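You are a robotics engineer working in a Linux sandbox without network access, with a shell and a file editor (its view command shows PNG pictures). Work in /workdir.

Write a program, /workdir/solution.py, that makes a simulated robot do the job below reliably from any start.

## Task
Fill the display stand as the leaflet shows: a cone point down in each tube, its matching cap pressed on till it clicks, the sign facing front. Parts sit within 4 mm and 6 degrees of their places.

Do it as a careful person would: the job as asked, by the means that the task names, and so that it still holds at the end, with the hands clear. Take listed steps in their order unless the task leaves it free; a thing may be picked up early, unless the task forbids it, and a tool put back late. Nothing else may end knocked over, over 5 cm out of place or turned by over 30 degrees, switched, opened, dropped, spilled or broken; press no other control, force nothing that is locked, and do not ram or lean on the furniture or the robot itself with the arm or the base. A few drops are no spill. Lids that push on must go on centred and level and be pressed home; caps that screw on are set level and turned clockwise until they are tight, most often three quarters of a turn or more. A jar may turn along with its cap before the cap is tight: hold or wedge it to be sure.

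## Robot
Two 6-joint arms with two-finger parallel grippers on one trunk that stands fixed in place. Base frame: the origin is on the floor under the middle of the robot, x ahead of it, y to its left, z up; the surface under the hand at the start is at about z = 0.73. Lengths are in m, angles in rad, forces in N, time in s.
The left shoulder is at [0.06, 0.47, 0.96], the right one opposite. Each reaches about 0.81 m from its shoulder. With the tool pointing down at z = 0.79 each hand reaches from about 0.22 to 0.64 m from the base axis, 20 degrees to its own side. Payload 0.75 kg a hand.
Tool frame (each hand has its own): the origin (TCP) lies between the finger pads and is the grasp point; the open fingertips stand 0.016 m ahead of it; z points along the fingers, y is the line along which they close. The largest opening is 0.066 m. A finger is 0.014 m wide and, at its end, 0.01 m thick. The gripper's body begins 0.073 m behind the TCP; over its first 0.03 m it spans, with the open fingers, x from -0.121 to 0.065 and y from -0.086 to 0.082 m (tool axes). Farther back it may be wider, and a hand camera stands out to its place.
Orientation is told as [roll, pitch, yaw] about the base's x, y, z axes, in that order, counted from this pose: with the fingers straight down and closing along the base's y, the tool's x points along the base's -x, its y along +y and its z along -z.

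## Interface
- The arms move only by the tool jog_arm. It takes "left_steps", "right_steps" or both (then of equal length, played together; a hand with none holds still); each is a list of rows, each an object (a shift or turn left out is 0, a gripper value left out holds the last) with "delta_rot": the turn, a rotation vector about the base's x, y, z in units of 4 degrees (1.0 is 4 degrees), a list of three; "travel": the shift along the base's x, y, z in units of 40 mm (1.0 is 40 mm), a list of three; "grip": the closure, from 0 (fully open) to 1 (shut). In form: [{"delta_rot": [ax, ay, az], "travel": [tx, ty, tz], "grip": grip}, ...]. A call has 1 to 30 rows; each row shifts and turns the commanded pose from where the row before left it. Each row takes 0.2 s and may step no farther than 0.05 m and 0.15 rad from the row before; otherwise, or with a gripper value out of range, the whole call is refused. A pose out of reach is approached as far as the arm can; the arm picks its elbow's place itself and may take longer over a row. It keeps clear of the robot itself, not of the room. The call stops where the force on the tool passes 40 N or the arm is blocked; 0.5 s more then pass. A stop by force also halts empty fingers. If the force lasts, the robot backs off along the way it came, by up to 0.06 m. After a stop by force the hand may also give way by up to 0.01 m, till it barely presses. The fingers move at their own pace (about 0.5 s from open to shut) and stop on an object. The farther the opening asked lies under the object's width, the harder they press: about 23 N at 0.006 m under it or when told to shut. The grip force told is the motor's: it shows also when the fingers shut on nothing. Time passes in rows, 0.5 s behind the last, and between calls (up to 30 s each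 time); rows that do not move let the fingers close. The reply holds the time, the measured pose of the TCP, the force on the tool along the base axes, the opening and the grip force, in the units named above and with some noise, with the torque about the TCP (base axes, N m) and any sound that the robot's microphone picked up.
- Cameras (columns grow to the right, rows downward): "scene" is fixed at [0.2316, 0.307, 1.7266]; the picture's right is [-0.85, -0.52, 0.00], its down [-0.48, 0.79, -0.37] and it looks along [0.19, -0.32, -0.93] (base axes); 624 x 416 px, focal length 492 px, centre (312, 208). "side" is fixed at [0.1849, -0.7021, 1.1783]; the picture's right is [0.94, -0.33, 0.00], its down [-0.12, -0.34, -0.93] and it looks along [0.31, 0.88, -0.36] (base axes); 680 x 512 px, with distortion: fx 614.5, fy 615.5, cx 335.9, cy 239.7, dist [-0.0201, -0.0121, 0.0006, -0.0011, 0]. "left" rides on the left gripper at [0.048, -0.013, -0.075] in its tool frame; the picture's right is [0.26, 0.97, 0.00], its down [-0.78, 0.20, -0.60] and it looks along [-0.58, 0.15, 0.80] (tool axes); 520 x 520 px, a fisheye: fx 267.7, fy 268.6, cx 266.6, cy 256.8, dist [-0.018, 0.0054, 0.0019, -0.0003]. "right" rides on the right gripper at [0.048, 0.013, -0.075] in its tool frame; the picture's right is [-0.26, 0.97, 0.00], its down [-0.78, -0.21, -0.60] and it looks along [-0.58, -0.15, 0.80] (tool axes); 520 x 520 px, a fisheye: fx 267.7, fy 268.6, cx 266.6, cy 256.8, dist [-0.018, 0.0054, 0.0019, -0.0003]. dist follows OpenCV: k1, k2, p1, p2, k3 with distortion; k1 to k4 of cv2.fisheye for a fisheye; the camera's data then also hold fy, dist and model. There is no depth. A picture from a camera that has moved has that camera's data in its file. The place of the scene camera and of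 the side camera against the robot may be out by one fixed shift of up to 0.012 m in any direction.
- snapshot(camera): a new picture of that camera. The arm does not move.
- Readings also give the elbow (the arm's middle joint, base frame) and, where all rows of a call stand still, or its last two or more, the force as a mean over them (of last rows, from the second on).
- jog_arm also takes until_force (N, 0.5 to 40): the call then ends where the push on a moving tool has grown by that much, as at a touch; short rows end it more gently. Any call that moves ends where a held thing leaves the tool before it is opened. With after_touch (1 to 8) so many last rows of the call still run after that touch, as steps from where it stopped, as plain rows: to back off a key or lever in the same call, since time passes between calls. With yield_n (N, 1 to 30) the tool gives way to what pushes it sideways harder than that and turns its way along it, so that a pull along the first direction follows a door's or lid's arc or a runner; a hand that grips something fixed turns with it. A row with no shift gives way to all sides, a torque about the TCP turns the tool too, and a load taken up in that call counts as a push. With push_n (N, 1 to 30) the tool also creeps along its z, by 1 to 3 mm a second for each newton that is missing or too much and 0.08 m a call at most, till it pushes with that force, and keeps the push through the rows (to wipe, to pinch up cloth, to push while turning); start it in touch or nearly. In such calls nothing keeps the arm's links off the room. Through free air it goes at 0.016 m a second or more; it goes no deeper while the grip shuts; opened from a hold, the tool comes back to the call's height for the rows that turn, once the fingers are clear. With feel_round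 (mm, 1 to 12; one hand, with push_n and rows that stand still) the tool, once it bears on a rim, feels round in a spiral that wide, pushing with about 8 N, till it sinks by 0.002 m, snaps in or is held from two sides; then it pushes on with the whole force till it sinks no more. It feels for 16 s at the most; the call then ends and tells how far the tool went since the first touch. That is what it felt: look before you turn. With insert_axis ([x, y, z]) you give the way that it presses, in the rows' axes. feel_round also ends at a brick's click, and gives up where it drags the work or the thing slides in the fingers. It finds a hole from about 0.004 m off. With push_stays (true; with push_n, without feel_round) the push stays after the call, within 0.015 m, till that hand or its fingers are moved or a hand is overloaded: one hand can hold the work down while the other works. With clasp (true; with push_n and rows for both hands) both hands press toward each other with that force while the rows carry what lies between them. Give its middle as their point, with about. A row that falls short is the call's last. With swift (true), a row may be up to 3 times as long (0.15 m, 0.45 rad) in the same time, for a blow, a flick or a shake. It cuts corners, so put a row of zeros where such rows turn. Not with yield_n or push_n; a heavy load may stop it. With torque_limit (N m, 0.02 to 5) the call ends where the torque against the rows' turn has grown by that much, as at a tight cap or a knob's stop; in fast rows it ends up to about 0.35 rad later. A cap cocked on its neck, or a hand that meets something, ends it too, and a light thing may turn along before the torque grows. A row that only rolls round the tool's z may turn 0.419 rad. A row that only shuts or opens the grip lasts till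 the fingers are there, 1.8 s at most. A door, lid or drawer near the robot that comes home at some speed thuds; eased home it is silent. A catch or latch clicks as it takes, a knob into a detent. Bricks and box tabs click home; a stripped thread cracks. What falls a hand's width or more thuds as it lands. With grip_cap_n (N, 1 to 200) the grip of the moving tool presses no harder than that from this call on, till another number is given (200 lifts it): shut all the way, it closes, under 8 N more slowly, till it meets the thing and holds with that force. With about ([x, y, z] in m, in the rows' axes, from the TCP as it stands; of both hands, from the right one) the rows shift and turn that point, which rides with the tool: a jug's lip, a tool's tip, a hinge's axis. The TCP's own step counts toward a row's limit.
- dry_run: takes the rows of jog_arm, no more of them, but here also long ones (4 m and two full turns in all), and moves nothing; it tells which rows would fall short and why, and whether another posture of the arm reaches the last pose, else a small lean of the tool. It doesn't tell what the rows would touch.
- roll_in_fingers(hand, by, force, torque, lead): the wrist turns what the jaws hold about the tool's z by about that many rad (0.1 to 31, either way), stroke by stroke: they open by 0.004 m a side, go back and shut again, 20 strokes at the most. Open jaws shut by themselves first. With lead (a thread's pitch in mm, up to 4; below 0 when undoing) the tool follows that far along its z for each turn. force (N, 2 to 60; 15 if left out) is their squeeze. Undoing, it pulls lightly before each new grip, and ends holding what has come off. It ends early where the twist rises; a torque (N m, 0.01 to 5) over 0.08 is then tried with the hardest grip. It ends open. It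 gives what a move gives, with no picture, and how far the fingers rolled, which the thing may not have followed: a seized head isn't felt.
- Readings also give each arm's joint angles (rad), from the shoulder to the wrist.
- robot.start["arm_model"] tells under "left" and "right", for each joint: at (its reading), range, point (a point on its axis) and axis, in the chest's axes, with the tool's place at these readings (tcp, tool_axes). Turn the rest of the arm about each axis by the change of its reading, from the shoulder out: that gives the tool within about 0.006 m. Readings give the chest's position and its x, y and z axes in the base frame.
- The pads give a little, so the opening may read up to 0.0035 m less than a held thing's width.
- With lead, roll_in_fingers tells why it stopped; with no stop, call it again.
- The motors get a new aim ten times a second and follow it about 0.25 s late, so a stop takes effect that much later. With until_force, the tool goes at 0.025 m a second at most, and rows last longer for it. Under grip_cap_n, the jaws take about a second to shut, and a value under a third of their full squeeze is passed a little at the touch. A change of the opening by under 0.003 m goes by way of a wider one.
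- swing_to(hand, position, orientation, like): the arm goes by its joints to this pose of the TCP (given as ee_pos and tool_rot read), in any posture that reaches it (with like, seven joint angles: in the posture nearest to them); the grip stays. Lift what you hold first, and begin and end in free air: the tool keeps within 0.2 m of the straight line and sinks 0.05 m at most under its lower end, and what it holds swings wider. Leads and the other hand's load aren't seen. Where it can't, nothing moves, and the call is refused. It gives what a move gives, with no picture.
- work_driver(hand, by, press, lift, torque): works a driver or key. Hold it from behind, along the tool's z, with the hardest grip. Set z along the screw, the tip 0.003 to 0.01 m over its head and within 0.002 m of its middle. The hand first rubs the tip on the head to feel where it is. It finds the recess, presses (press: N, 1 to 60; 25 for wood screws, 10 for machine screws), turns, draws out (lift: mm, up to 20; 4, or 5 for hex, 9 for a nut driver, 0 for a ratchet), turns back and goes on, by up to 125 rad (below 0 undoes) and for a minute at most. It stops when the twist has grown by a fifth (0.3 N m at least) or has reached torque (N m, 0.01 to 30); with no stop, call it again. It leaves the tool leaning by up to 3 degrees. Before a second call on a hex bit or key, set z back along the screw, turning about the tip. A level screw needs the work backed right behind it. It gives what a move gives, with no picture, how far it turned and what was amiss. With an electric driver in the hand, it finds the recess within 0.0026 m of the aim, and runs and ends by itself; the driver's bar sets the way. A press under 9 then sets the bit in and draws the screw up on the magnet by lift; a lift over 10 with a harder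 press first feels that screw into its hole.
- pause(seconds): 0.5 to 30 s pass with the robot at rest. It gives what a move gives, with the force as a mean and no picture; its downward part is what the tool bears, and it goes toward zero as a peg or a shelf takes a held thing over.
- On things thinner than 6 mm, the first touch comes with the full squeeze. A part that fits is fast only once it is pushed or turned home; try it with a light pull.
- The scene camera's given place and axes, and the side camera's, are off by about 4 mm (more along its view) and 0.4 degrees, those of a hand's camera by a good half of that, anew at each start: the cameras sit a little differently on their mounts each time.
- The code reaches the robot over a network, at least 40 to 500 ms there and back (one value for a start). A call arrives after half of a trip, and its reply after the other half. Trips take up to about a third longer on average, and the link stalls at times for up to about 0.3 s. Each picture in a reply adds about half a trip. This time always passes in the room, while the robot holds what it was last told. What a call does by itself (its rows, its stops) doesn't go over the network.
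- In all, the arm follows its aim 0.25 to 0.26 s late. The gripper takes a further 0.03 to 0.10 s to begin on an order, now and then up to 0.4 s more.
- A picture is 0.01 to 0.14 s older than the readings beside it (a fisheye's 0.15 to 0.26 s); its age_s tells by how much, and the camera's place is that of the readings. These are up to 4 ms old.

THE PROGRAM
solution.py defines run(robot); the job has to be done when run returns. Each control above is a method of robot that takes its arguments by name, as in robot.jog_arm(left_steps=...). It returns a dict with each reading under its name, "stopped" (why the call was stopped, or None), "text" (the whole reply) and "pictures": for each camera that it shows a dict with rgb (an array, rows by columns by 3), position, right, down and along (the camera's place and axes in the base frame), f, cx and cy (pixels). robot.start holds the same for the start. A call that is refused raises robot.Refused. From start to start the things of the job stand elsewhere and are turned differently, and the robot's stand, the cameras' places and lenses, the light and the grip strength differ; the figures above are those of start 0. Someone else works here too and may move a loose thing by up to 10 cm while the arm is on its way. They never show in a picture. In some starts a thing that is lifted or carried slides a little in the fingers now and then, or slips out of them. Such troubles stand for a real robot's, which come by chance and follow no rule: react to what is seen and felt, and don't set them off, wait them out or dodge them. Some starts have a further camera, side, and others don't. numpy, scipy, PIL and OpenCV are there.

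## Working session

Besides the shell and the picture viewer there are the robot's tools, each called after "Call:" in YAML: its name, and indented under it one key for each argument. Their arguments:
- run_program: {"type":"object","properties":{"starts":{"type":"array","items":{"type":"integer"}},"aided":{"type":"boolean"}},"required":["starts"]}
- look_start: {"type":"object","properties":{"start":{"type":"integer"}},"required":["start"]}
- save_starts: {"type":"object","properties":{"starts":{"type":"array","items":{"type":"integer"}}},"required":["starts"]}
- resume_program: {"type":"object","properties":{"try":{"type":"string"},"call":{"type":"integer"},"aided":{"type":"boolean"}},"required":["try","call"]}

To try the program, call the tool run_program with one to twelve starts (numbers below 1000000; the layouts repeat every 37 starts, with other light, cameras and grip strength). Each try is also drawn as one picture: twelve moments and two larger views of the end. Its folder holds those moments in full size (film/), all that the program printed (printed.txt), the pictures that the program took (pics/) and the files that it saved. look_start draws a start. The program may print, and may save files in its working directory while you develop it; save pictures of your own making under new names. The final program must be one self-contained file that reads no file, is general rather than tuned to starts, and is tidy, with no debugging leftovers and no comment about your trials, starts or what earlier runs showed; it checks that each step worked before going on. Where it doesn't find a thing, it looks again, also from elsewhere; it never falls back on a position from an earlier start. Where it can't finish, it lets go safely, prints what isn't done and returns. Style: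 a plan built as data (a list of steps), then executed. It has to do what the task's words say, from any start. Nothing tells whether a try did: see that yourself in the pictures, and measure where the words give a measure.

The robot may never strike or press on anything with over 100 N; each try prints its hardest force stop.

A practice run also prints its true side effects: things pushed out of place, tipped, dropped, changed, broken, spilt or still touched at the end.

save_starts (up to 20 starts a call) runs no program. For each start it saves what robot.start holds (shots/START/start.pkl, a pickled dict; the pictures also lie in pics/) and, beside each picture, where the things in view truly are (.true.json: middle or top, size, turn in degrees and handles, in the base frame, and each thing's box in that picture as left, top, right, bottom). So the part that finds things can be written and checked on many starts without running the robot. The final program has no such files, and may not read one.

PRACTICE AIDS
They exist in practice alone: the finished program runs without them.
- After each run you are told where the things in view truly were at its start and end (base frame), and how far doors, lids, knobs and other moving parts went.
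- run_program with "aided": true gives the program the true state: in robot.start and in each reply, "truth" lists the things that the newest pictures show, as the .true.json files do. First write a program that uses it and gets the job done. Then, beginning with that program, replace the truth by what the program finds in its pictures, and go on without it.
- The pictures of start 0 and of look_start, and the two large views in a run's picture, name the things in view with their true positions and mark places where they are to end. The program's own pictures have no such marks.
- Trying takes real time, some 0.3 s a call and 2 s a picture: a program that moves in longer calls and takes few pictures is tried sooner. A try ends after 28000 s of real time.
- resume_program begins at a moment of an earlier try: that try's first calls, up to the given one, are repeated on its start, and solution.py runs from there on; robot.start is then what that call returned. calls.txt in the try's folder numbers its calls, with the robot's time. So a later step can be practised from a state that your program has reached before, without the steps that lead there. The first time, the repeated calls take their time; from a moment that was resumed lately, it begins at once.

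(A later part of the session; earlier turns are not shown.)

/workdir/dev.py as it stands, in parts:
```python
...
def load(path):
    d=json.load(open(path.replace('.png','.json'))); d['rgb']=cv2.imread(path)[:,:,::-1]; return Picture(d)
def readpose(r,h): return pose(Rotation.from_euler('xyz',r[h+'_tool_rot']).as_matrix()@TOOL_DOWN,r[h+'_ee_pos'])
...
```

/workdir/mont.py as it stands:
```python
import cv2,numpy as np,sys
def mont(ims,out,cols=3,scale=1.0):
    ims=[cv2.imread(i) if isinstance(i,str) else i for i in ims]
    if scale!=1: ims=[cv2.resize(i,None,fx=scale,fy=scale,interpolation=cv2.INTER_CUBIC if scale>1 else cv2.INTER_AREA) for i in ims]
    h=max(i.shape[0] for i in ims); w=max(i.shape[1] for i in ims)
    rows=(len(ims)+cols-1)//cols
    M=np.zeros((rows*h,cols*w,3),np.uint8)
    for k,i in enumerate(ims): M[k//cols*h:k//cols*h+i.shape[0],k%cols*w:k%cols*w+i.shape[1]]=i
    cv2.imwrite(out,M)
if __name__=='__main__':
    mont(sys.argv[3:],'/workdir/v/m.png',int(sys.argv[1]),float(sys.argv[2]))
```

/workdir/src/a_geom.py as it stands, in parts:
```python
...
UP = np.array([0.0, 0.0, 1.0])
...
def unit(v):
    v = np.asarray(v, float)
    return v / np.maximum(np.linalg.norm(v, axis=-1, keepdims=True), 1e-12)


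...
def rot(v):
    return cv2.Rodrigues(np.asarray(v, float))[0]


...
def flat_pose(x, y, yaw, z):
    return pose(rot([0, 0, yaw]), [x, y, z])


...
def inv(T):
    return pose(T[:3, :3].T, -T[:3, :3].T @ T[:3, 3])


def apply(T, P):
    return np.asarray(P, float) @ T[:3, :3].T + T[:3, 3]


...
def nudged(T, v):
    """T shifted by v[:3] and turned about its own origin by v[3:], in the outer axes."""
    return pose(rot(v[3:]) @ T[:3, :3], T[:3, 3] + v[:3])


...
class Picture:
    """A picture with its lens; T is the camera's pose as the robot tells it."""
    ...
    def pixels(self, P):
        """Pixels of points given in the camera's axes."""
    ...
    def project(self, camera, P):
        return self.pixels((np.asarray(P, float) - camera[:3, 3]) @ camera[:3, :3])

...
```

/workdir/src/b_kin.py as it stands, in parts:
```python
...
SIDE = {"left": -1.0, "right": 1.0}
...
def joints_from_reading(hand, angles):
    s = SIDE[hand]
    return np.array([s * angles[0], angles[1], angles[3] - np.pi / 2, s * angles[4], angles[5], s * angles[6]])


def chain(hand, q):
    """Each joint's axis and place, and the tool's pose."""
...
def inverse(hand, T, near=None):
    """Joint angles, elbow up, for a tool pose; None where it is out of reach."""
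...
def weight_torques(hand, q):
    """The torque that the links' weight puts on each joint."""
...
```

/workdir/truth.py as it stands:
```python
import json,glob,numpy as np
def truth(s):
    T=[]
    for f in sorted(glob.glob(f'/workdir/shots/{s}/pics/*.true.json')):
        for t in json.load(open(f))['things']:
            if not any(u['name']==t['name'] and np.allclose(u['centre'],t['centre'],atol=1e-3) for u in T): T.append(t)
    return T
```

View /workdir/v/m.png

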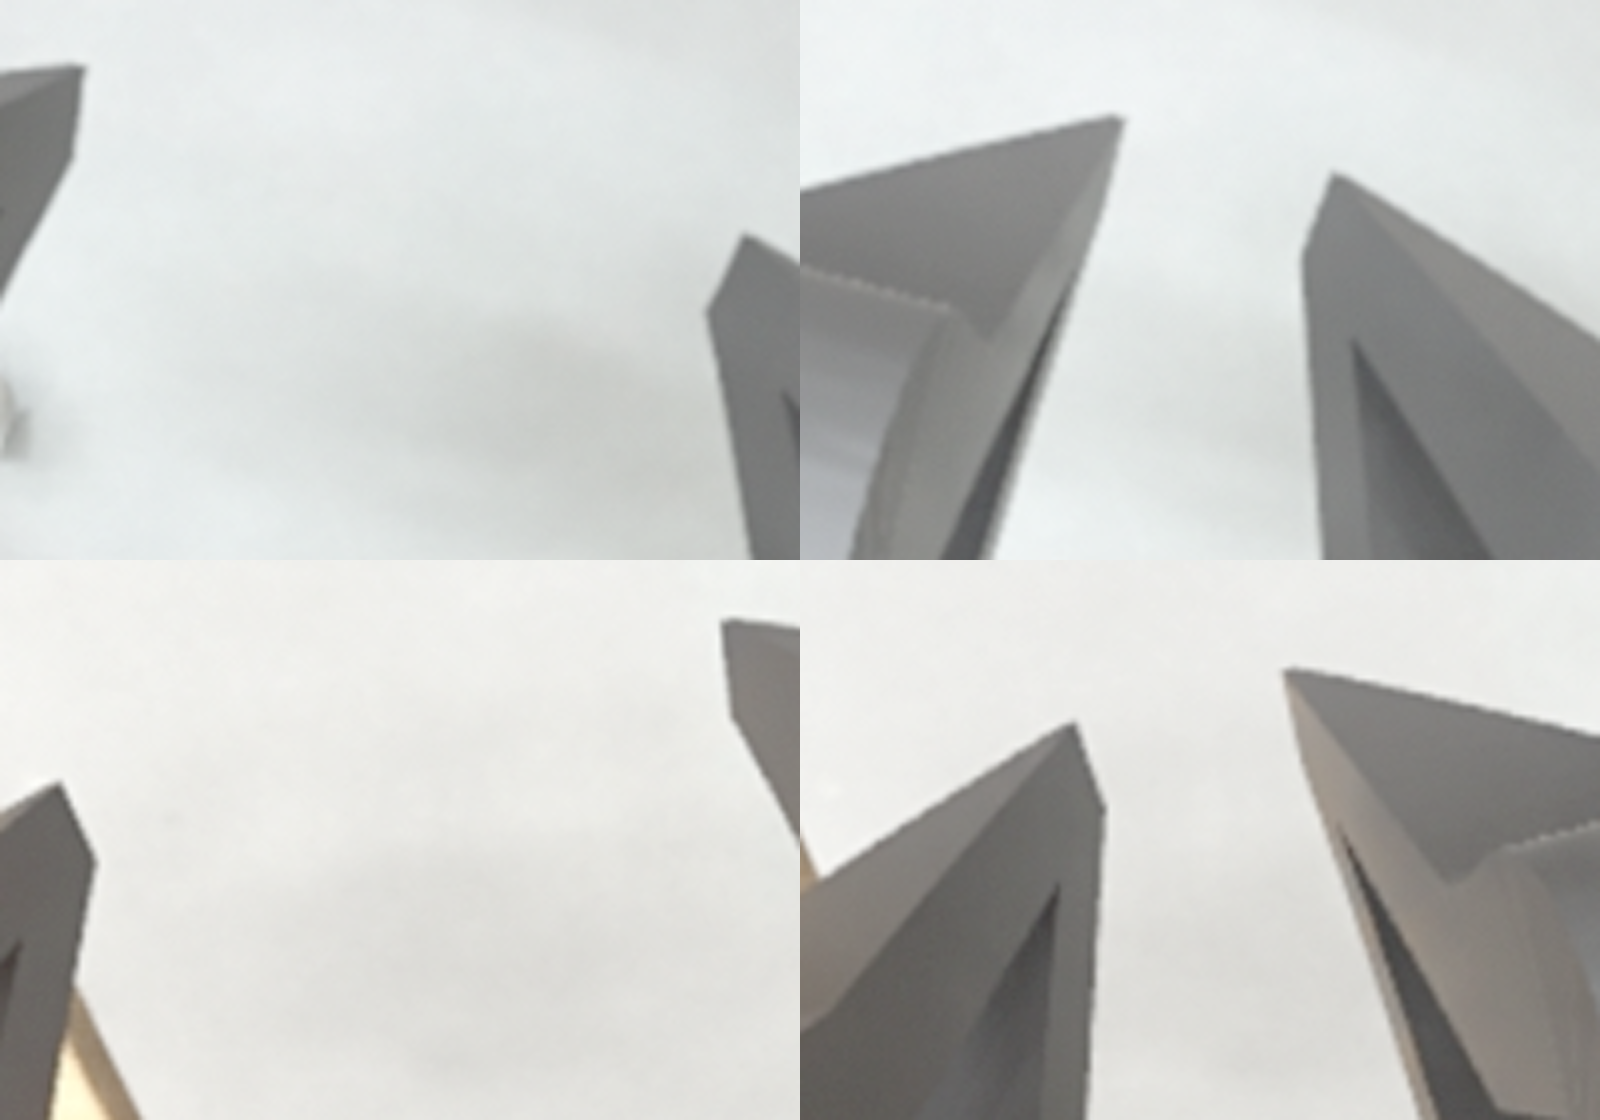

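```bash
cd /workdir; cat > src/c_edges.py <<'E'
from b_kin import *  # DEV

# ------------------------------------------------- fitting outlines to pictures
#
# An outline is an array of samples, each three vectors in a body's own axes: a point on an edge,
# the edge's direction and the way to its brighter side (zero where either side may be brighter).


def samples(points, along, bright=0.0):
    points = np.asarray(points, float)
    return np.stack([points, np.broadcast_to(along, points.shape), np.broadcast_to(bright, points.shape)], 1)


def line(a, b, bright=0.0, step=0.004):
    a, b = np.asarray(a, float), np.asarray(b, float)
    n = max(2, int(np.linalg.norm(b - a) / step))
    return samples(a + np.outer((np.arange(n) + 0.5) / n, b - a), unit(b - a), bright)


def ring(centre, radius, bright=0.0, n=20, start=0.0, sweep=2 * np.pi):
    """A level circle or arc; bright is +1 where the outside is the brighter, -1 where the inside is."""
    a = start + sweep * (np.arange(n) + 0.5) / n
    out = np.column_stack([np.cos(a), np.sin(a), np.zeros(n)])
    return samples(centre + radius * out, np.cross(UP, out), bright * out)


def flanks(eye, foot, top, r_foot, r_top, bright=0.0, step=0.004):
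    """The two contour lines of a round rod, as seen from the eye."""
    foot, top = np.asarray(foot, float), np.asarray(top, float)
    axis = unit(top - foot)
    across = (eye - foot) - axis * ((eye - foot) @ axis)
    radius_at_eye = r_foot + (r_top - r_foot) * ((eye - foot) @ axis) / np.linalg.norm(top - foot)
    cosine = radius_at_eye / max(np.linalg.norm(across), 1e-9)
    if abs(cosine) > 0.9:
        return np.zeros((0, 3, 3))
    outs = [cosine * unit(across) + s * np.sqrt(1 - cosine ** 2) * np.cross(axis, unit(across)) for s in (1, -1)]
    return np.concatenate([line(foot + r_foot * o, top + r_top * o, bright * o, step) for o in outs])


def box_edges(low, high, step=0.004, floor=True):
    """The top, upright and (with floor) bottom edges of a box."""
    corners = [(low[0], low[1]), (high[0], low[1]), (high[0], high[1]), (low[0], high[1])]
    parts = []
    for a, b in zip(corners, corners[1:] + corners[:1]):
        parts += [line((*a, high[2]), (*b, high[2]), step=step), line((*a, low[2]), (*a, high[2]), step=step)]
        if floor:
            parts.append(line((*a, low[2]), (*b, low[2]), step=2 * step))
    return np.concatenate(parts)


def moved(T, outline):
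    out = outline @ T[:3, :3].T
    out[:, 0] += T[:3, 3]
    return out


def behind_box(eye, P, low, high, slack=0.0004):
    """Which points the box hides from the eye."""
    d = P - eye
    d = np.where(np.abs(d) < 1e-9, 1e-9, d)
    a, b = (np.asarray(low) + slack - eye) / d, (np.asarray(high) - slack - eye) / d
    enter, leave = np.minimum(a, b).max(-1), np.maximum(a, b).min(-1)
    return (enter < leave) & (enter < 1) & (leave > 0)


def behind_rod(eye, P, foot, top, radius):
    """Which points a round rod with flat ends hides from the eye."""
    length = np.linalg.norm(top - foot)
    axis = (top - foot) / length
    d, e = P - eye, eye - foot
    dz, ez = d @ axis, e @ axis
    dz = np.where(np.abs(dz) < 1e-9, 1e-9, dz)
    dr, er = d - dz[..., None] * axis, e - ez * axis
    a = np.maximum(np.sum(dr * dr, -1), 1e-12)
    middle = -(dr @ er) / a
    square = middle ** 2 - (er @ er - radius ** 2) / a
    half = np.sqrt(np.maximum(square, 0))
    enter = np.maximum(middle - half, np.minimum(-ez / dz, (length - ez) / dz))
    leave = np.minimum(middle + half, np.maximum(-ez / dz, (length - ez) / dz))
    return (square > 0) & (enter < leave) & (enter < 1) & (leave > 0)


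def read_at(image, px):
    """The image's values at pixels, interpolated."""
    flat = np.asarray(px, np.float32).reshape(-1, 2)
    rows = -(-len(flat) // 1024)
    grid = np.zeros((max(rows, 1) * 1024, 2), np.float32)
    grid[:len(flat)] = flat
    values = cv2.remap(image, grid.reshape(-1, 1024, 2), None, cv2.INTER_LINEAR, borderMode=cv2.BORDER_REPLICATE)
    return values.reshape((-1,) + image.shape[2:])[:len(flat)].reshape(np.shape(px)[:-1] + image.shape[2:])


def in_frame(picture, px, margin=4):
    inside = np.all((px > margin) & (px < np.array([picture.width, picture.height]) - 1 - margin), -1)
    if picture.fisheye:
        inside &= np.linalg.norm(px - picture.centre, axis=-1) < 272 - margin
    return inside


def edge_profiles(picture, outline, reach, faint=0.04):
    """For an outline in the camera's axes: pixels, normals, offsets and how edge-like the picture is at each."""
    px = picture.pixels(outline[:, 0])
    along = unit(picture.pixels(outline[:, 0] + 1e-4 * outline[:, 1]) - px)
    normal = along[:, ::-1] * [1, -1]
    polarity = np.sign(np.sum((picture.pixels(outline[:, 0] + 1e-4 * outline[:, 2]) - px) * normal, 1))
    offsets = np.arange(-reach - 2, reach + 2.01, 0.5)
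    grid = (px[:, None, None] + offsets[None, :, None, None] * normal[:, None, None]
            + np.array([-1.3, 0, 1.3])[None, None, :, None] * along[:, None, None])
    values = read_at(picture.rgb.astype(np.float32), grid).mean(2)
    slope = 2 * ndimage.gaussian_filter1d(values, 1.3, axis=1, order=1, mode="nearest")
    steep = np.linalg.norm(slope, axis=2) / np.sqrt(3)
    steep *= (polarity[:, None] == 0) | (slope.sum(2) * polarity[:, None] > 0)
    level = ndimage.uniform_filter1d(values.mean(2), 9, axis=1) + 25
    contrast = steep / level / faint
    return px, normal, offsets, steep, contrast ** 2 / (1 + contrast ** 2)


def edge_candidates(offsets, steep, strength):
    """The subpixel offset of each profile's peaks, and their strengths (zero off the peaks)."""
    before, at, after = steep[:, :-2], steep[:, 1:-1], steep[:, 2:]
    peak = (at > before) & (at >= after)
    fine = np.clip(0.25 * (before - after) / np.minimum(before - 2 * at + after, -1e-9), -0.3, 0.3)
    weight = strength[:, 1:-1] * peak
    best = np.argsort(-weight, axis=1)[:, :5]
    return np.take_along_axis(offsets[1:-1] + fine, best, 1), np.take_along_axis(weight, best, 1)


@dataclass
class Fit:
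    x: np.ndarray
    cov: np.ndarray
    hits: np.ndarray

    @property
    def share(self):
        return float(self.hits.mean()) if len(self.hits) else 0.0


def fit_outline(picture, select, x, prior_cov, reaches=(6, 2.5), faint=0.04, sample_noise=1.0):
    """Adjust x, whose prior is zero with this covariance, till an outline lies on the picture's edges.

    select(x) settles which samples are in view and returns a function from x to them, in the camera's axes.
    """
    prior = np.linalg.inv(prior_cov)
    x, info, hits = np.array(x, float), prior, np.zeros(0)
    for reach in reaches:
        place = select(x)
        outline = place(x)
        if len(outline) < 4:
            return Fit(x, prior_cov, np.zeros(0))
        px, normal, *profiles = edge_profiles(picture, outline, reach, faint)
        found, strength = edge_candidates(*profiles)
        J = np.column_stack([np.sum((picture.pixels(place(x + 1e-5 * e)[:, 0]) - px) * normal, 1) / 1e-5
                             for e in np.eye(len(x))])
        step = np.zeros(len(x))
        for spread in np.geomspace(0.6 * reach, max(0.6, 0.15 * reach), 7):
            weight = strength * np.exp(-0.5 * ((found - (J @ step)[:, None]) / spread) ** 2)
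            total = weight.sum(1)
            aim = (weight * found).sum(1) / np.maximum(total, 1e-9)
            trust = total / (total + 0.25) / max(sample_noise, spread) ** 2
            info = prior + (J.T * trust) @ J
            step = np.linalg.solve(info, (J.T * trust) @ aim - prior @ x)
        hits = ((np.abs(found - (J @ step)[:, None]) < 1.0) * strength).max(1) > 0.3
        x = x + step
    return Fit(x, np.linalg.inv(info), hits)
E
cat >> dev.py <<'E'
def draw(pic,outline=None,hits=None,scale=3,box=None,gam=.7,pts=None):
    im=(255*(pic.rgb[:,:,::-1]/255.)**gam).astype(np.uint8)
    px=pic.pixels(outline[:,0]) if outline is not None else pts
    if box is None:
        lo=np.maximum(px.min(0)-15,0).astype(int); hi=(px.max(0)+15).astype(int); box=(*lo,*hi)
    im=im[box[1]:box[3],box[0]:box[2]]
    if scale>20: scale=scale/max(im.shape[:2])
    im=cv2.resize(im,None,fx=scale,fy=scale,interpolation=cv2.INTER_CUBIC)
    for k,p in enumerate(px):
        c=(0,255,255) if hits is None or k>=len(hits) else ((0,255,0) if hits[k] else (0,0,255))
        cv2.circle(im,tuple(int(round(v*16)) for v in (p-box[:2]+.5)*scale-.5),16,c,-1,cv2.LINE_AA,4)
    return im
E
cat > t11.py <<'E'
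from dev import *
from c_edges import *
from truth import truth
G0=np.array([.016,.036,-.036,.012,.046,-.012,.036,.0105,.002,-.048,.0025,.047,.002])
def stand(g):
    h1,h2,y1,y2,sx,ya,yb,r,ch,ys,ws,ls,cs=g; W=.075;D=.06;h3=.056
    boxes=[((-W,-D,0),(W,D,h1)),((-W,y1,0),(W,D,h2)),((-W,y2,0),(W,D,h3))]
    prof=[(-D,0),(-D,h1),(y1,h1),(y1,h2),(y2,h2),(y2,h3),(D,h3),(D,0)]
    def ln(a,b,n,br=0.): a=np.array(a,float);b=np.array(b,float); return samples(a+np.outer((np.arange(n)+.5)/n,b-a),unit(b-a),br)
    E=[ln((-W,*p),(W,*p),36) for p in prof[1:-1] if p not in (prof[2],prof[4])]
    for s in (-W,W): E+=[ln((s,*a),(s,*b),8) for a,b in zip(prof,prof[1:])]
    E+=[ring(np.array([x,y,z-ch]),r,1) for y,z in ((ya,h2),(yb,h3)) for x in (-sx,0,sx)]
    E+=[ln((-.04,ys+s*ws,h1-cs),(.04,ys+s*ws,h1-cs),20,np.array([0,s,0.])) for s in (-1,1)]
    E+=[ln((s*ls,ys-.002,h1),(s*ls,ys+.002,h1),2,np.array([s,0,0.])) for s in (-1,1)]
    E=np.concatenate(E); vis=E[:,0].copy(); vis[-164:,2]+=.002
    return E,boxes,vis
E0,B0,V0=stand(G0)
def green(pic):
    f=cv2.GaussianBlur(pic.rgb.astype(np.float32),(0,0),1); return (f[...,1]-np.maximum(f[...,0],f[...,2]*.95))/(f[...,1]+10)
def fit(pic,S,mask):
    def keep(C):
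        eye=apply(inv(S),C[:3,3]); ok=~np.any([behind_box(eye,V0,*b) for b in B0],0)
        px=pic.project(C,apply(S,E0[:,0])); return ok&in_frame(pic,px)&(read_at(mask,px)<.5)
    def select(x):
        e=E0[keep(nudged(pic.T,x))]
        return lambda x:moved(inv(nudged(pic.T,x))@S,e)
    g=np.clip(green(pic)/.12,0,1); o=select(np.zeros(6))(np.zeros(6)); 
    best=(-1,None)
    gx=cv2.Sobel(cv2.GaussianBlur(g,(0,0),2),-1,1,0);gy=cv2.Sobel(cv2.GaussianBlur(g,(0,0),2),-1,0,1);GG=np.dstack([gx,gy])
    px=pic.pixels(o[:,0]); n=unit(pic.pixels(o[:,0]+1e-4*o[:,1])-px)[:,::-1]*[1,-1]
    for a in np.arange(-.15,.151,.015):
        for b in np.arange(-.15,.151,.015):
            v=np.array([a,b,0]); p=pic.pixels(o[:,0]@rot(v)); sc=np.abs((read_at(GG,p)*n).sum(1)).sum()
            if sc>best[0]: best=(sc,v)
    x=np.r_[0,0,0,pic.T[:3,:3]@best[1]]
    f=fit_outline(pic,select,x,np.diag([.01]*3+[.08]*3)**2,(12,6,3,2))
    return f,select(f.x)(f.x),keep(nudged(pic.T,f.x))
if __name__=='__main__':
  out=[];P=[]
  for s in (11,4,33):
    st,L=pickle.load(open(f'runs/005_start{s}/log.pkl','rb')); t=[t for t in truth(s) if 'stand' in t['name']][0]; S=flat_pose(*t['centre'][:2],np.radians(t['yaw']),.73)
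    for h in SIDE:
        E=[e for e in L if e['kind']=='snap' and e['cam']==h]
        mx=np.percentile([e['pic']['rgb'].mean(2) for e in E],85,axis=0); mask=cv2.dilate(cv2.morphologyEx((mx<np.median(mx[100:200,200:300])*.5).astype(np.float32),cv2.MORPH_OPEN,np.ones((3,3))),np.ones((9,9)))
        for k,e in enumerate(E):
            pic=Picture(e['pic']); f,o,kp=fit(pic,S,mask)
            out.append(dict(s=s,h=h,tag=e['tag'],pic=pic,x=f.x,cov=f.cov,share=f.share,keep=kp,S=S,r=e['r']))
            if k==7: P.append(draw(pic,o,f.hits,600))
        o=[d for d in out if d['s']==s and d['h']==h]; print(s,h,np.round(np.percentile([d['share'] for d in o],[0,10,50]),2),np.mean([d['x'] for d in o],0),np.std([d['x'] for d in o],0))
  pickle.dump(out,open('calib.pkl','wb')); mont(P,'v/m.png',3)
E
time python3 t11.py
```

```text
11 left [0.38 0.9  0.95] [ 0.0012  0.0056 -0.0034  0.0508 -0.0461 -0.0689] [0.0037 0.0033 0.0027 0.0087 0.023  0.0107]
11 right [0.86 0.89 0.92] [ 0.0008  0.0001 -0.0006 -0.0294 -0.0114  0.0248] [0.0015 0.0013 0.0013 0.0045 0.0088 0.0077]
4 left [0.73 0.79 0.88] [-0.0046  0.0062  0.0007 -0.0318 -0.0029 -0.0606] [0.0026 0.0013 0.0021 0.0195 0.0146 0.0112]
4 right [0.83 0.87 0.9 ] [-0.0046  0.0059 -0.0037 -0.0506 -0.058  -0.0017] [0.0027 0.0019 0.0025 0.0133 0.021  0.0164]
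33 left [0.2  0.27 0.83] [-0.0054  0.0061  0.0042 -0.1249  0.0381  0.0529] [0.0148 0.012  0.0077 0.0471 0.0538 0.0592]
33 right [0.84 0.86 0.89] [-0.003   0.0041 -0.0074 -0.0176 -0.0374 -0.0438] [0.002  0.0026 0.0018 0.0129 0.0134 0.0085]
real	0m56.592s
user	0m52.125s
sys	0m3.514s
```

View /workdir/v/m.png

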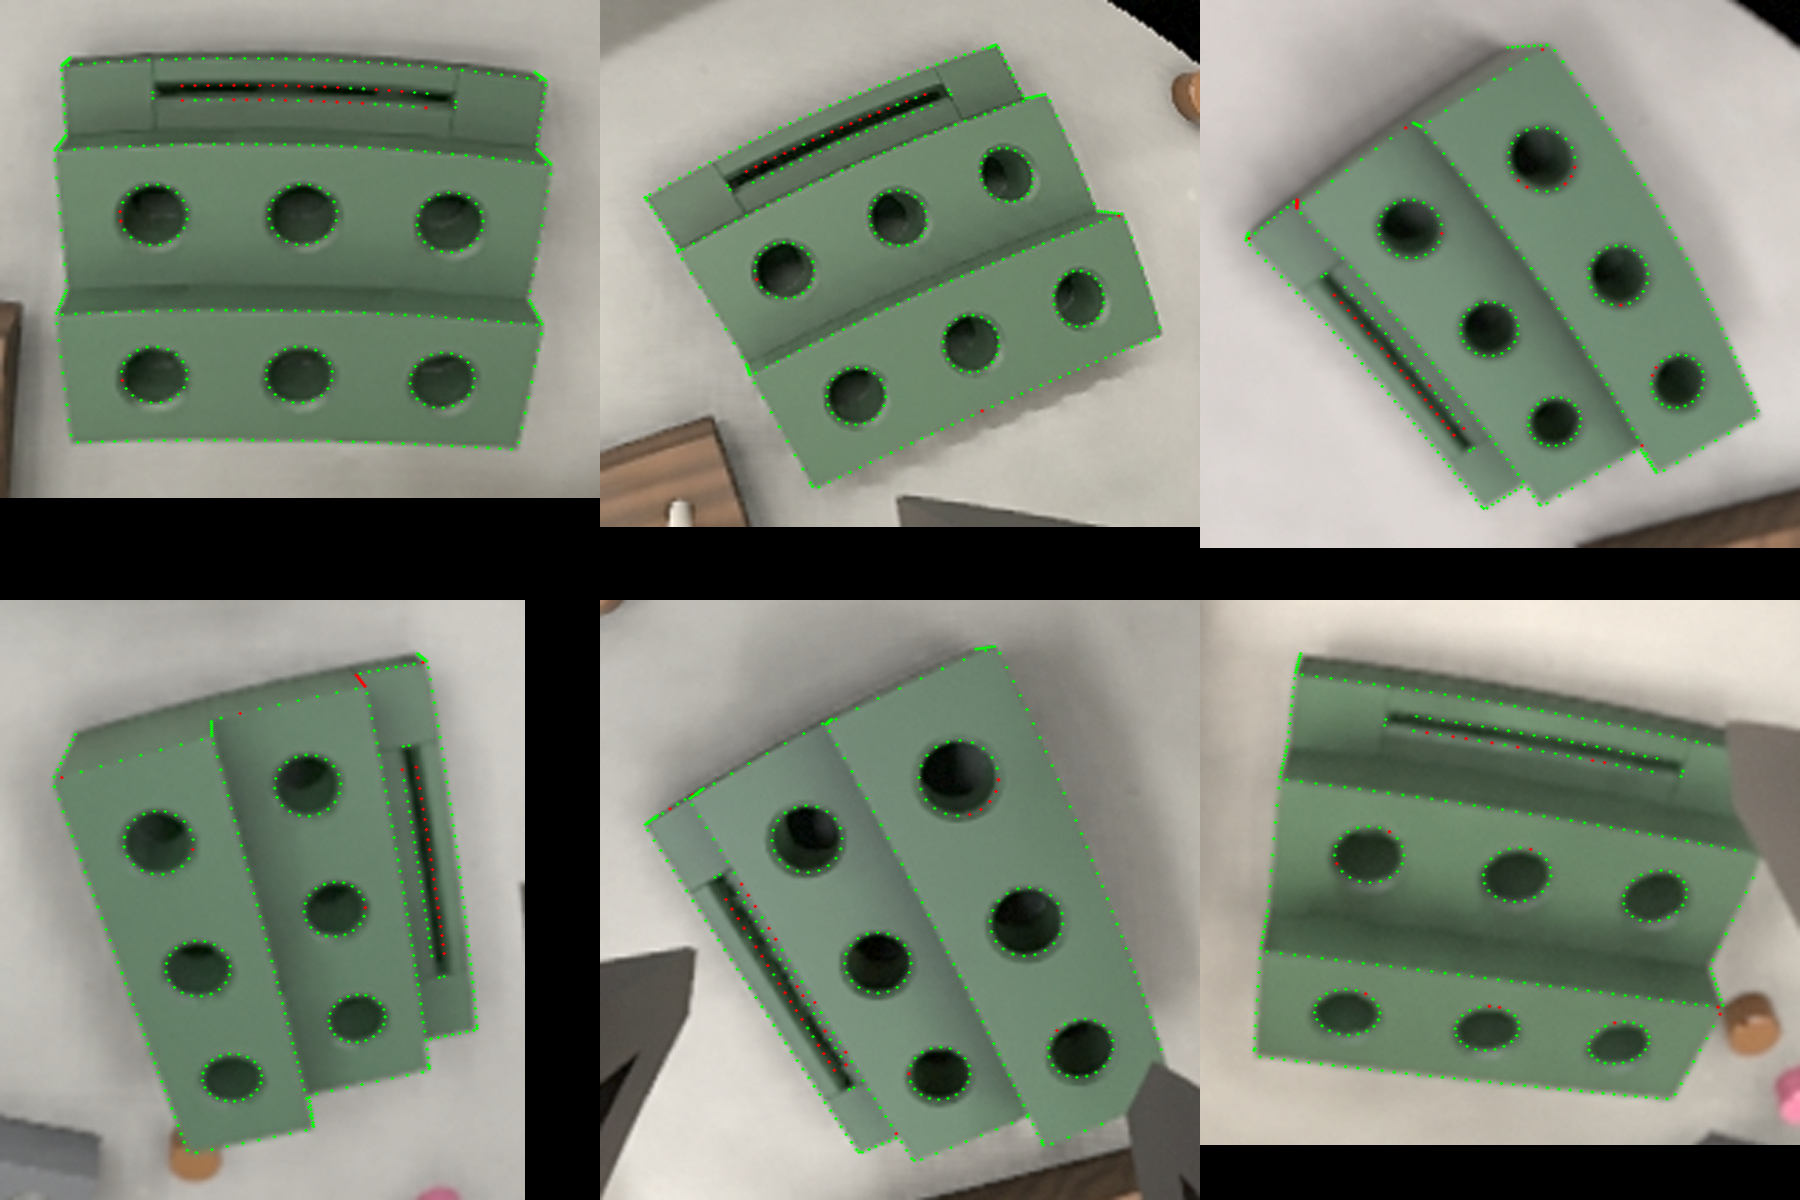

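```bash
cd /workdir; cat > t12.py <<'E'
from t11 import *
D=[d for d in pickle.load(open('calib.pkl','rb')) if d['share']>.78]
g=np.r_[G0,0,0,0,0]
def px_of(d,x,E,k):
    p=d['pic']; c=apply(inv(nudged(p.T,x))@d['S'],E[d['keep'],0]); q=p.pixels(c)-p.centre
    return q*(1+k[2]+k[3]*(q**2).sum(1,keepdims=True)/268**2)+p.centre+k[:2]*268
for it in range(4):
    E=stand(g[:13])[0]; dE=[stand(g[:13]+1e-5*e)[0] for e in np.eye(13)]
    H=np.eye(17)*1e3;b=np.zeros(17);parts=[];allr=[]
    for d in D:
        pic=d['pic']; o=moved(inv(nudged(pic.T,d['x']))@d['S'],E[d['keep']])
        px,n,*pr=edge_profiles(pic,o,2.5); f,s=edge_candidates(*pr)
        p0=px_of(d,d['x'],E,g[13:]); f=f-((p0-px)*n).sum(1)[:,None]
        w=s*np.exp(-.5*(f/.8)**2); t=w.sum(1); aim=(w*f).sum(1)/np.maximum(t,1e-9); t=t/(t+.25)
        A=np.column_stack([((px_of(d,d['x']+1e-5*e,E,g[13:])-p0)*n).sum(1)/1e-5 for e in np.eye(6)])
        B=np.column_stack([((px_of(d,d['x'],e,g[13:])-p0)*n).sum(1)/1e-5 for e in dE]+[((px_of(d,d['x'],E,g[13:]+1e-5*e)-p0)*n).sum(1)/1e-5 for e in np.eye(4)])
        Ai=np.linalg.inv((A.T*t)@A); AB=(A.T*t)@B; Ar=(A.T*t)@aim
        H+=(B.T*t)@B-AB.T@Ai@AB; b+=(B.T*t)@aim-AB.T@Ai@Ar; parts.append((Ai,AB,Ar)); allr.append(aim[t>.5])
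    dg=np.linalg.solve(H,b); g+=dg
    for d,(Ai,AB,Ar) in zip(D,parts): d['x']=d['x']+Ai@(Ar-AB@dg); d['cov']=Ai
    print(np.concatenate(allr).std().round(3),(g[:13]*1000).round(2),g[13:15]*268,g[15:])
pickle.dump(D,open('calib2.pkl','wb'))
E
time python3 t12.py
```

```text
0.434 [ 15.86  35.74 -36.    11.95  46.04 -12.23  35.88  10.15   1.43 -49.09   2.4   46.68   2.15] [2.5518 2.3682] [0.0017 0.0002]
0.368 [ 15.81  35.71 -36.04  11.91  46.05 -12.26  35.83   9.88   1.27 -49.38   2.55  46.78   1.67] [2.8773 2.7295] [ 0.0028 -0.0003]
0.351 [ 15.76  35.67 -36.05  11.89  46.06 -12.26  35.82   9.76   1.23 -49.55   2.67  46.86   1.29] [3.2679 2.9878] [ 0.0034 -0.0003]
0.376 [ 15.7   35.64 -36.08  11.86  46.06 -12.28  35.78   9.65   1.21 -49.64   2.74  46.95   1.1 ] [3.9565 2.9168] [ 0.0041 -0.0005]
real	0m20.857s
user	0m19.109s
sys	0m1.452s
```

```bash
cd /workdir; cat > t12.py <<'E'
from t11 import *
import copy
ALL=[d for d in pickle.load(open('calib.pkl','rb')) if d['share']>.78]
def run(D,free,useslot=False):
  g=np.r_[G0,0,0,0,0]; g[7]=.010; g[8]=.0015
  D=copy.deepcopy(D)
  for d in D:
    d['c0']=d['pic'].centre.copy(); d['f0']=d['pic'].focal.copy(); d['d0']=d['pic'].dist.copy()
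    if not useslot: d['keep'][-44:]=False
  def px_of(d,x,E,k):
    p=d['pic']; p.centre=d['c0']+k[:2]*268; p.focal=d['f0']*(1+k[2]); p.dist=d['d0']+[k[3],0,0,0]
    return p.pixels(apply(inv(nudged(p.T,x))@d['S'],E[d['keep'],0]))
  for it in range(5):
    E=stand(g[:13])[0]; dE=[stand(g[:13]+1e-5*e)[0] for e in np.eye(13)]
    H=np.diag([1e3 if i in free else 1e16 for i in range(17)]);b=np.zeros(17);parts=[];allr=[]
    for d in D:
        p0=px_of(d,d['x'],E,g[13:])
        pic=d['pic']; o=moved(inv(nudged(pic.T,d['x']))@d['S'],E[d['keep']])
        px,n,*pr=edge_profiles(pic,o,2.5); f,s=edge_candidates(*pr)
        w=s*np.exp(-.5*(f/.8)**2); t=w.sum(1); aim=(w*f).sum(1)/np.maximum(t,1e-9); t=t/(t+.25)
        A=np.column_stack([((px_of(d,d['x']+1e-5*e,E,g[13:])-p0)*n).sum(1)/1e-5 for e in np.eye(6)])
        B=np.column_stack([((px_of(d,d['x'],e,g[13:])-p0)*n).sum(1)/1e-5 for e in dE]+[((px_of(d,d['x'],E,g[13:]+1e-5*e)-p0)*n).sum(1)/1e-5 for e in np.eye(4)])
        Ai=np.linalg.inv((A.T*t)@A); AB=(A.T*t)@B; Ar=(A.T*t)@aim
        H+=(B.T*t)@B-AB.T@Ai@AB; b+=(B.T*t)@aim-AB.T@Ai@Ar; parts.append((Ai,AB,Ar)); allr.append(aim[t>.5])
    dg=np.linalg.solve(H,b); g+=dg
    for d,(Ai,AB,Ar) in zip(D,parts): d['x']=d['x']+Ai@(Ar-AB@dg); d['cov']=Ai
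  print(np.concatenate(allr).std().round(3),(g[:13]*1000).round(2),g[13:15]*268,g[15:])
  return D
if __name__=='__main__':
  out=[]
  for s in (11,4,33):
    for h in SIDE:
        D=[d for d in ALL if d['s']==s and d['h']==h]
        run(D,[7,8,13,14,15,16]); out+=run(D,[7,8])
  run(out,range(13),True)
  pickle.dump(out,open('calib2.pkl','wb'))
E
time python3 t12.py
```

```text
0.274 [ 16.    36.   -36.    12.    46.   -12.    36.    10.17   1.73 -48.     2.5   47.     2.  ] [4.1005 2.6913] [ 0.0035 -0.0013]
0.277 [ 16.    36.   -36.    12.    46.   -12.    36.    10.16   1.76 -48.     2.5   47.     2.  ] [0. 0.] [-0. -0.]
0.255 [ 16.    36.   -36.    12.    46.   -12.    36.    10.19   1.89 -48.     2.5   47.     2.  ] [1.406  2.6764] [ 0.0007 -0.0002]
0.259 [ 16.    36.   -36.    12.    46.   -12.    36.    10.19   1.92 -48.     2.5   47.     2.  ] [0. 0.] [-0. -0.]
0.325 [ 16.    36.   -36.    12.    46.   -12.    36.     9.93   1.12 -48.     2.5   47.     2.  ] [3.1878 0.7751] [-0.0057 -0.0005]
0.327 [ 16.    36.   -36.    12.    46.   -12.    36.     9.93   1.11 -48.     2.5   47.     2.  ] [0. 0.] [-0. -0.]
0.256 [ 16.    36.   -36.    12.    46.   -12.    36.    10.06   1.61 -48.     2.5   47.     2.  ] [2.7747 1.0436] [-0.0028 -0.0007]
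0.26 [ 16.    36.   -36.    12.    46.   -12.    36.    10.06   1.63 -48.     2.5   47.     2.  ] [0. 0.] [-0. -0.]
0.259 [ 16.    36.   -36.    12.    46.   -12.    36.    10.09   1.75 -48.     2.5   47.     2.  ] [2.2585 4.804 ] [ 0.0103 -0.001 ]
0.264 [ 16.   36.  -36.   12.   46.  -12.   36.   10.1   1.9 -48.    2.5  47.    2. ] [0. 0.] [ 0. -0.]
0.26 [ 16.    36.   -36.    12.    46.   -12.    36.    10.01   1.58 -48.     2.5   47.     2.  ] [5.164  1.1564] [-0.0046 -0.0007]
0.266 [ 16.    36.   -36.    12.    46.   -12.    36.    10.01   1.61 -48.     2.5   47.     2.  ] [0. 0.] [-0. -0.]
0.279 [ 16.22  35.85 -36.    11.98  46.07 -12.2   35.93  10.08   1.48 -48.     2.5   47.     2.  ] [0. 0.] [-0. -0.]
real	1m4.339s
user	1m1.416s
sys	0m1.384s
```

```bash
cd /workdir; cat > t13.py <<'E'
from dev import *
D=pickle.load(open('calib2.pkl','rb'))
def getmount(D,h):
    Ms=[inv(readpose(d['r'],h))@d['pic'].T for d in D]
    return nudged(Ms[0],np.mean([gap(Ms[0],m) for m in Ms],0)),np.std([gap(Ms[0],m) for m in Ms],0)
def features(d,h,M):
    q=inverse(h,d['pic'].T@inv(M),joints_from_reading(h,d['r'][h+'_joint angles'])); d['q']=q
    axes,places,T=chain(h,q); C=d['pic'].T; p=C[:3,3]
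    J=np.vstack([np.cross(axes,p-places).T,axes.T]); tg=weight_torques(h,q)
    def twist(R,o):
        A=np.zeros((6,6)); A[:3,:3]=R; A[3:,3:]=R; A[:3,3:]=np.cross(R.T,p-o).T; return A
    Rf=rot([0,0,q[0]])@rot([0,q[1]+q[2],0])
    F=dict(off=J,mount=twist(T[:3,:3],T[:3,3]),world=twist(np.eye(3),np.array([.4,0,.73]))[:,[0,1,5]],grav=(J*tg)[:,1:5],back=(J*np.tanh(tg/.05))[:,3:5],
      base=twist(np.eye(3),places[0])[:,[2,3,4]],link1=twist(rot([0,0,q[0]]),places[0])[:,[0,1,3]],link2=twist(rot([0,0,q[0]])@rot([0,q[1],0]),places[2])[:,[0,2,3,5]],link3=twist(Rf,places[4])[:,[0,2,5]],link4=twist(Rf@rot([q[3],0,0]),places[4])[:,[1,2,5]],gain=J*q,sin=np.hstack([J*np.sin(q),J*np.cos(q)]))
    return F
if __name__=='__main__':
 for s in (11,4,33):
  for h in SIDE:
    E=[d for d in D if d['s']==s and d['h']==h]; M,sd=getmount(E,h); print(s,h,len(E),gap(np.eye(4),M),sd)
    F=[features(d,h,M) for d in E]
    Y=np.array([d['x'] for d in E]); 
    Wt=[np.linalg.cholesky(np.linalg.inv(d['cov']*.3+np.diag([.0003]*3+[.001]*3)**2)).T for d in E]
    for keys in (['off','mount','world'],['off','mount','world','grav'],['off','mount','world','grav','back'],['off','mount','world','grav','back','base','link1','link2','link3','link4'],['off','mount','world','grav','back','gain']):
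        A=np.array([np.hstack([f[k] for k in keys]) for f in F])
        WA=np.vstack([w@a for w,a in zip(Wt,A)]); WY=np.concatenate([w@y for w,y in zip(Wt,Y)])
        x=np.linalg.solve(WA.T@WA+np.eye(A.shape[2])/.05**2,WA.T@WY); R=Y-A@x
        print('  ',len(keys),np.std(WY-WA@x).round(2),(R.std(0)*1000).round(1), (x*1000).round(1) if keys[-1]=='back' else '')
E
python3 t13.py
```

```text
11 left 49 [ 0.0472 -0.0131 -0.0758 -0.5442 -0.4188  1.2644] [0.0005 0.0003 0.0002 0.0008 0.001  0.0007]
   3 1.28 [1.1 1.3 1.4 5.2 4.6 1.7] 
   4 1.26 [1.1 1.3 1.4 5.  4.5 1.7] 
   5 1.26 [1.1 1.3 1.4 5.  4.5 1.7] [-9.2  5.1 12.4 52.7 12.9 22.4 -0.   1.7 -2.  -3.9  3.6 22.4  0.3 -2.3 -8.6 -0.3 -1.7 -5.1  2.1 -0.1  0.4]
   10 1.03 [1.  1.3 1.2 4.6 4.4 1.6] 
   6 1.16 [1.  1.3 1.2 4.5 4.6 1.5] 
11 right 50 [ 0.0478  0.0121 -0.0752 -0.4479 -0.5832  1.7593] [0.0006 0.0003 0.0003 0.0007 0.0007 0.0007]
   3 0.85 [0.8 1.  0.6 3.2 3.3 1.6] 
   4 0.79 [0.7 1.  0.5 3.3 3.1 1.7] 
   5 0.79 [0.7 1.  0.5 3.3 3.1 1.7] [  4.2   9.2   0.7 -23.5  25.3  -5.4  -0.5   1.4  -0.5  -3.3  -1.8  -5.4   2.4   2.8   4.3  -0.6  -1.5  -1.3  -2.6   0.2   0.4]
   10 0.74 [0.7 0.9 0.5 3.1 3.  1.6] 
   6 0.78 [0.7 1.  0.5 3.3 3.1 1.7] 
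4 left 46 [ 0.0477 -0.013  -0.0758 -0.5439 -0.4175  1.2626] [0.0005 0.0003 0.0002 0.0008 0.0007 0.0007]
   3 1.37 [1.1 1.7 1.3 5.7 5.1 3. ] 
   4 1.35 [1.1 1.7 1.3 5.5 5.  3.1] 
   5 1.35 [1.1 1.7 1.3 5.5 4.9 3.1] [  9.6  -3.3  10.8 -36.1 -20.7  43.    1.   -2.9  -0.9  -0.4   4.7  43.   -1.8   4.8   8.8  -0.4  -1.1   0.1   3.9  -0.5   0.4]
   10 1.18 [0.9 1.5 1.4 4.8 4.7 2.8] 
   6 1.27 [1.  1.5 1.4 4.7 4.9 2.6] 
4 right 50 [ 0.0479  0.0123 -0.0752 -0.4492 -0.5812  1.7578] [0.0004 0.0004 0.0002 0.0008 0.0007 0.0006]
   3 1.33 [0.9 1.3 0.9 4.1 3.5 2.3] 
   4 1.3 [0.9 1.3 0.9 4.1 3.2 2.3] 
   5 1.26 [0.9 1.3 0.9 4.1 3.2 2.4] [ 18.   14.7  -5.2 -76.7   4.5  23.   -0.4  -1.2  -0.    3.9   3.2  23.   -5.5   4.6  13.9  -0.3  -2.   -2.7   9.6  -0.1  -2.1]
   10 0.78 [0.6 1.2 0.5 4.  2.7 1.8] 
   6 1.25 [0.9 1.3 0.9 4.1 3.2 2.4] 
33 left 27 [ 0.0474 -0.0127 -0.0758 -0.5442 -0.4188  1.2646] [0.0005 0.0004 0.0002 0.0008 0.0007 0.0005]
   3 2.51 [1.3 1.3 1.3 6.1 6.2 3.5] 
   4 2.38 [1.1 1.2 1.3 5.9 5.9 3.5] 
   5 2.37 [1.1 1.2 1.3 5.9 5.9 3.4] [  9.    4.6 -12.8 -72.7 -80.8 -33.6   1.7  -0.7  -2.7   5.8  -0.2 -33.6 -12.4   9.7  11.5  -1.7   4.8   3.8 -22.9   0.9   1.6]
   10 2.16 [0.9 1.1 1.3 5.3 4.8 2.7] 
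   6 2.33 [1.2 1.3 1.3 6.2 6.  3.2] 
33 right 50 [ 0.0474  0.012  -0.0752 -0.4479 -0.5827  1.7592] [0.0005 0.0003 0.0002 0.0008 0.0006 0.0007]
   3 1.07 [0.8 1.4 1.  4.5 3.5 2. ] 
   4 1.06 [0.8 1.4 1.  4.7 3.5 1.8] 
   5 1.05 [0.8 1.4 1.  4.7 3.5 1.8] [  7.5   9.2   1.9 -38.1   6.   29.7  -1.   -1.8   3.1   6.1  -4.2  29.7  -2.6   3.1   5.2  -0.1  -2.3   2.8   7.    0.2  -0.8]
   10 0.77 [0.6 1.3 0.6 4.4 2.5 1.7] 
   6 1.03 [0.8 1.4 1.  4.5 3.4 1.8] 
```

```bash
cd /workdir; cat > t14.py <<'E'
from t13 import *
from t11 import stand,G0,moved,edge_profiles
g=G0.copy(); g[7]=.0101; g[8]=.0016; E0=stand(g)[0]
def intr(d):
    p=d['pic']; o=moved(inv(nudged(p.T,d['x']))@d['S'],E0[d['keep']]); px,n,*_=edge_profiles(p,o,2)
    A=np.column_stack([((p.project(nudged(p.T,d['x']+1e-5*e),apply(d['S'],E0[d['keep'],0]))-px)*n).sum(1)/1e-5 for e in np.eye(6)])
    q=px-p.centre
    B=np.column_stack([n[:,0]*268,n[:,1]*268,(q*n).sum(1),(q*n).sum(1)*(q**2).sum(1)/268**2])
    return np.linalg.lstsq(A,B,rcond=None)[0]
for s in (11,4,33):
  st,L=pickle.load(open(f'runs/005_start{s}/log.pkl','rb'))
  for h in SIDE:
    sg={};cur=np.zeros(6);pq=None
    for e in L:
        if e['kind']!='snap' and e['hand']==h:
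            q=joints_from_reading(h,e['r'][h+'_joint angles'])
            if pq is not None: cur=np.clip(cur+(q-pq)/.004,-1,1)
            pq=q; sg[e['r']['t']]=cur
    E=[d for d in D if d['s']==s and d['h']==h and d['share']>.82]; M,sd=getmount(E,h); print(s,h,len(E))
    F=[features(d,h,M) for d in E]
    for f,d in zip(F,E): f['intr']=intr(d); f['hyst']=f['off']*sg[d['r']['t']]
    Y=np.array([d['x'] for d in E]); 
    Wt=[np.linalg.cholesky(np.linalg.inv(d['cov']*.3+np.diag([.0002]*3+[.0005]*3)**2)).T for d in E]
    b=['off','mount','world','grav']
    for keys in (b,b+['intr'],b+['intr','hyst'],b+['intr','hyst','base'],b+['intr','hyst','base','link1','link2','link3','link4'],b+['intr','hyst','sin']):
        A=np.array([np.hstack([f[k] for k in keys]) for f in F])
        WA=np.vstack([w@a for w,a in zip(Wt,A)]); WY=np.concatenate([w@y for w,y in zip(Wt,Y)])
        sig=np.concatenate([np.full(F[0][k].shape[1],dict(off=.05,intr=.02,world=.02).get(k,.004)) for k in keys])
        x=np.linalg.solve(WA.T@WA+np.diag(sig**-2.),WA.T@WY); R=Y-A@x
        n=dict(link4=16).get(keys[-1],F[0][keys[-1]].shape[1])
        print('  ',keys[-1],np.std(WY-WA@x).round(2),(R.std(0)*1000).round(1), (x[-n:]*1000).round(1))
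E
python3 t14.py
```

```text
11 left 49
   grav 1.51 [1.1 1.3 1.4 5.2 4.6 1.7] [-0.1 -1.8 -4.5  1.5]
   intr 1.41 [1.  1.2 1.3 4.6 4.3 1.7] [ 6.7 13.7  3.7  0.1]
   hyst 1.4 [1.  1.2 1.3 4.6 4.3 1.6] [-0.  -0.2 -0.1  0.1 -0.3 -0. ]
   base 1.2 [1.  1.3 1.2 4.4 4.5 1.5] [ 1.3 -1.9 -9.9]
   link4 1.15 [0.9 1.2 1.2 4.2 4.4 1.6] [-0.5  2.2 -7.9  1.8 -0.5 -2.  -0.1 -0.6  0.3  0.3 -1.9  1.9  2.7  0.7 -1.8 -1.7]
   sin 1.33 [1.  1.2 1.2 4.4 4.3 1.5] [ 3.  -3.8 -2.4  2.9 -1.8 -0.6 -0.1  9.7 -4.  -5.7  3.6  0.7]
11 right 50
   grav 0.92 [0.7 1.  0.5 3.3 3.1 1.7] [-0.6 -1.1 -0.7 -1.3]
   intr 0.9 [0.7 1.  0.5 3.2 3.1 1.6] [-1.1  4.5  0.   0.2]
   hyst 0.89 [0.7 1.  0.5 3.3 3.  1.6] [-0.1 -0.2 -0.  -0.1 -0.1 -0.1]
   base 0.87 [0.7 1.  0.5 3.3 3.  1.6] [1.2 1.1 1.3]
   link4 0.82 [0.7 0.9 0.5 3.1 2.8 1.5] [ 1.9  1.   1.3  0.2 -3.  -1.6  0.1 -0.2  3.3 -1.7  0.5 -0.7 -3.3  0.1  0.5  0.8]
   sin 0.87 [0.7 1.  0.5 3.3 3.1 1.5] [ 2.7 -0.5 -0.2 -1.7  3.6  0.3  0.8  0.9 -0.7  0.8  1.2  0.2]
4 left 39
   grav 1.62 [1.1 1.9 1.4 6.3 5.1 3.1] [-0.3 -1.5  0.1  6.7]
   intr 1.57 [1.2 1.7 1.5 5.5 5.6 2.8] [-0.3  3.1 -3.7 -0.9]
   hyst 1.54 [1.2 1.7 1.4 5.5 5.5 2.7] [-0.1  0.1 -0.2 -0.1 -0.3 -0.8]
   base 1.36 [1.1 1.4 1.5 4.6 5.5 2.5] [ -3.3  -5.5 -12.3]
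   link4 1.32 [1.  1.4 1.4 4.5 5.4 2.5] [-4.3 -3.9 -8.4 -2.5 -1.8  2.6  0.5  1.1  1.4 -2.4 -0.5  0.5 -3.3 -0.9  0.5  3.3]
   sin 1.47 [1.  1.6 1.4 5.3 5.  2.5] [ 1.8 -2.2  1.9  2.1 -2.  -1.9 -4.8  3.8 -2.7 -3.   2.  -1. ]
4 right 50
   grav 1.57 [0.9 1.3 0.9 4.1 3.3 2.3] [-0.4 -2.4 -2.2  3.6]
   intr 1.54 [0.9 1.3 0.8 4.4 3.1 2.3] [-1.2  9.5  2.4  2.7]
   hyst 1.52 [0.9 1.3 0.8 4.3 3.2 2.2] [-0.1  0.1  0.4  0.2  0.1 -0.2]
   base 0.98 [0.7 1.1 0.5 3.9 2.9 1.7] [ -1.   -7.1 -10.1]
   link4 0.9 [0.7 1.1 0.4 3.8 2.8 1.6] [  1.1  -6.5 -10.6  -1.9  -0.2   0.3   0.9   1.2   1.5  -2.    0.8  -2.5  -1.9  -0.3   1.5   0.5]
   sin 1.38 [0.9 1.3 0.8 4.5 3.3 1.9] [ -0.6   2.7   2.3  -1.7 -11.2  -1.5   1.1  -6.6   5.5   5.2  -6.5   3.4]
33 left 26
   grav 3.49 [1.1 1.3 1.2 5.8 5.2 2.8] [-1.6  1.5  9.6 -9.6]
   intr 3.45 [1.1 1.2 1.1 5.2 4.7 2.8] [ 0.7  4.6  0.3 -3.9]
   hyst 3.36 [1.1 1.2 1.2 5.2 4.9 2.7] [ 0.2  0.5  0.7  0.1 -0.9 -0.9]
   base 3.32 [1.1 1.3 1.2 5.6 4.8 2.7] [-3.9 -3.8 -5.8]
   link4 3.17 [0.9 1.1 1.2 4.8 4.4 2.2] [-3.  -4.9 -8.1 -1.1  2.3 -0.2  0.9  2.9 -4.  -1.4  0.7 -2.6  4.2  1.2  4.7  5.8]
   sin 3.23 [1.2 1.2 1.1 5.2 5.4 2.1] [ 1.9 -1.8  4.1 -0.  14.1 -1.4 -2.1  0.8  7.6  2.9 -7.7  4.9]
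33 right 50
   grav 1.23 [0.8 1.4 1.  4.6 3.5 1.9] [-0.1 -2.2  2.   4.3]
   intr 1.21 [0.8 1.3 1.  4.2 3.4 1.8] [ 6.6  2.6 -0.1  0.6]
   hyst 1.2 [0.8 1.3 1.  4.2 3.4 1.8] [-0.1 -0.1  0.   0.1  0.   0.2]
   base 0.92 [0.7 1.2 0.6 4.  3.  1.7] [-1.7 -5.5 -7.1]
   link4 0.84 [0.7 1.1 0.6 3.8 2.7 1.7] [-0.1 -3.7 -8.1 -5.8 -2.1 -1.3  1.3  2.9  4.  -2.8  3.  -1.6 -0.1  0.2  1.2 -2.7]
   sin 1.14 [0.8 1.2 1.  4.1 3.4 1.7] [ 0.6  0.3  5.3 -2.5 -5.6  0.5  0.9 -0.6 -0.7 -0.9 -5.   1. ]
```

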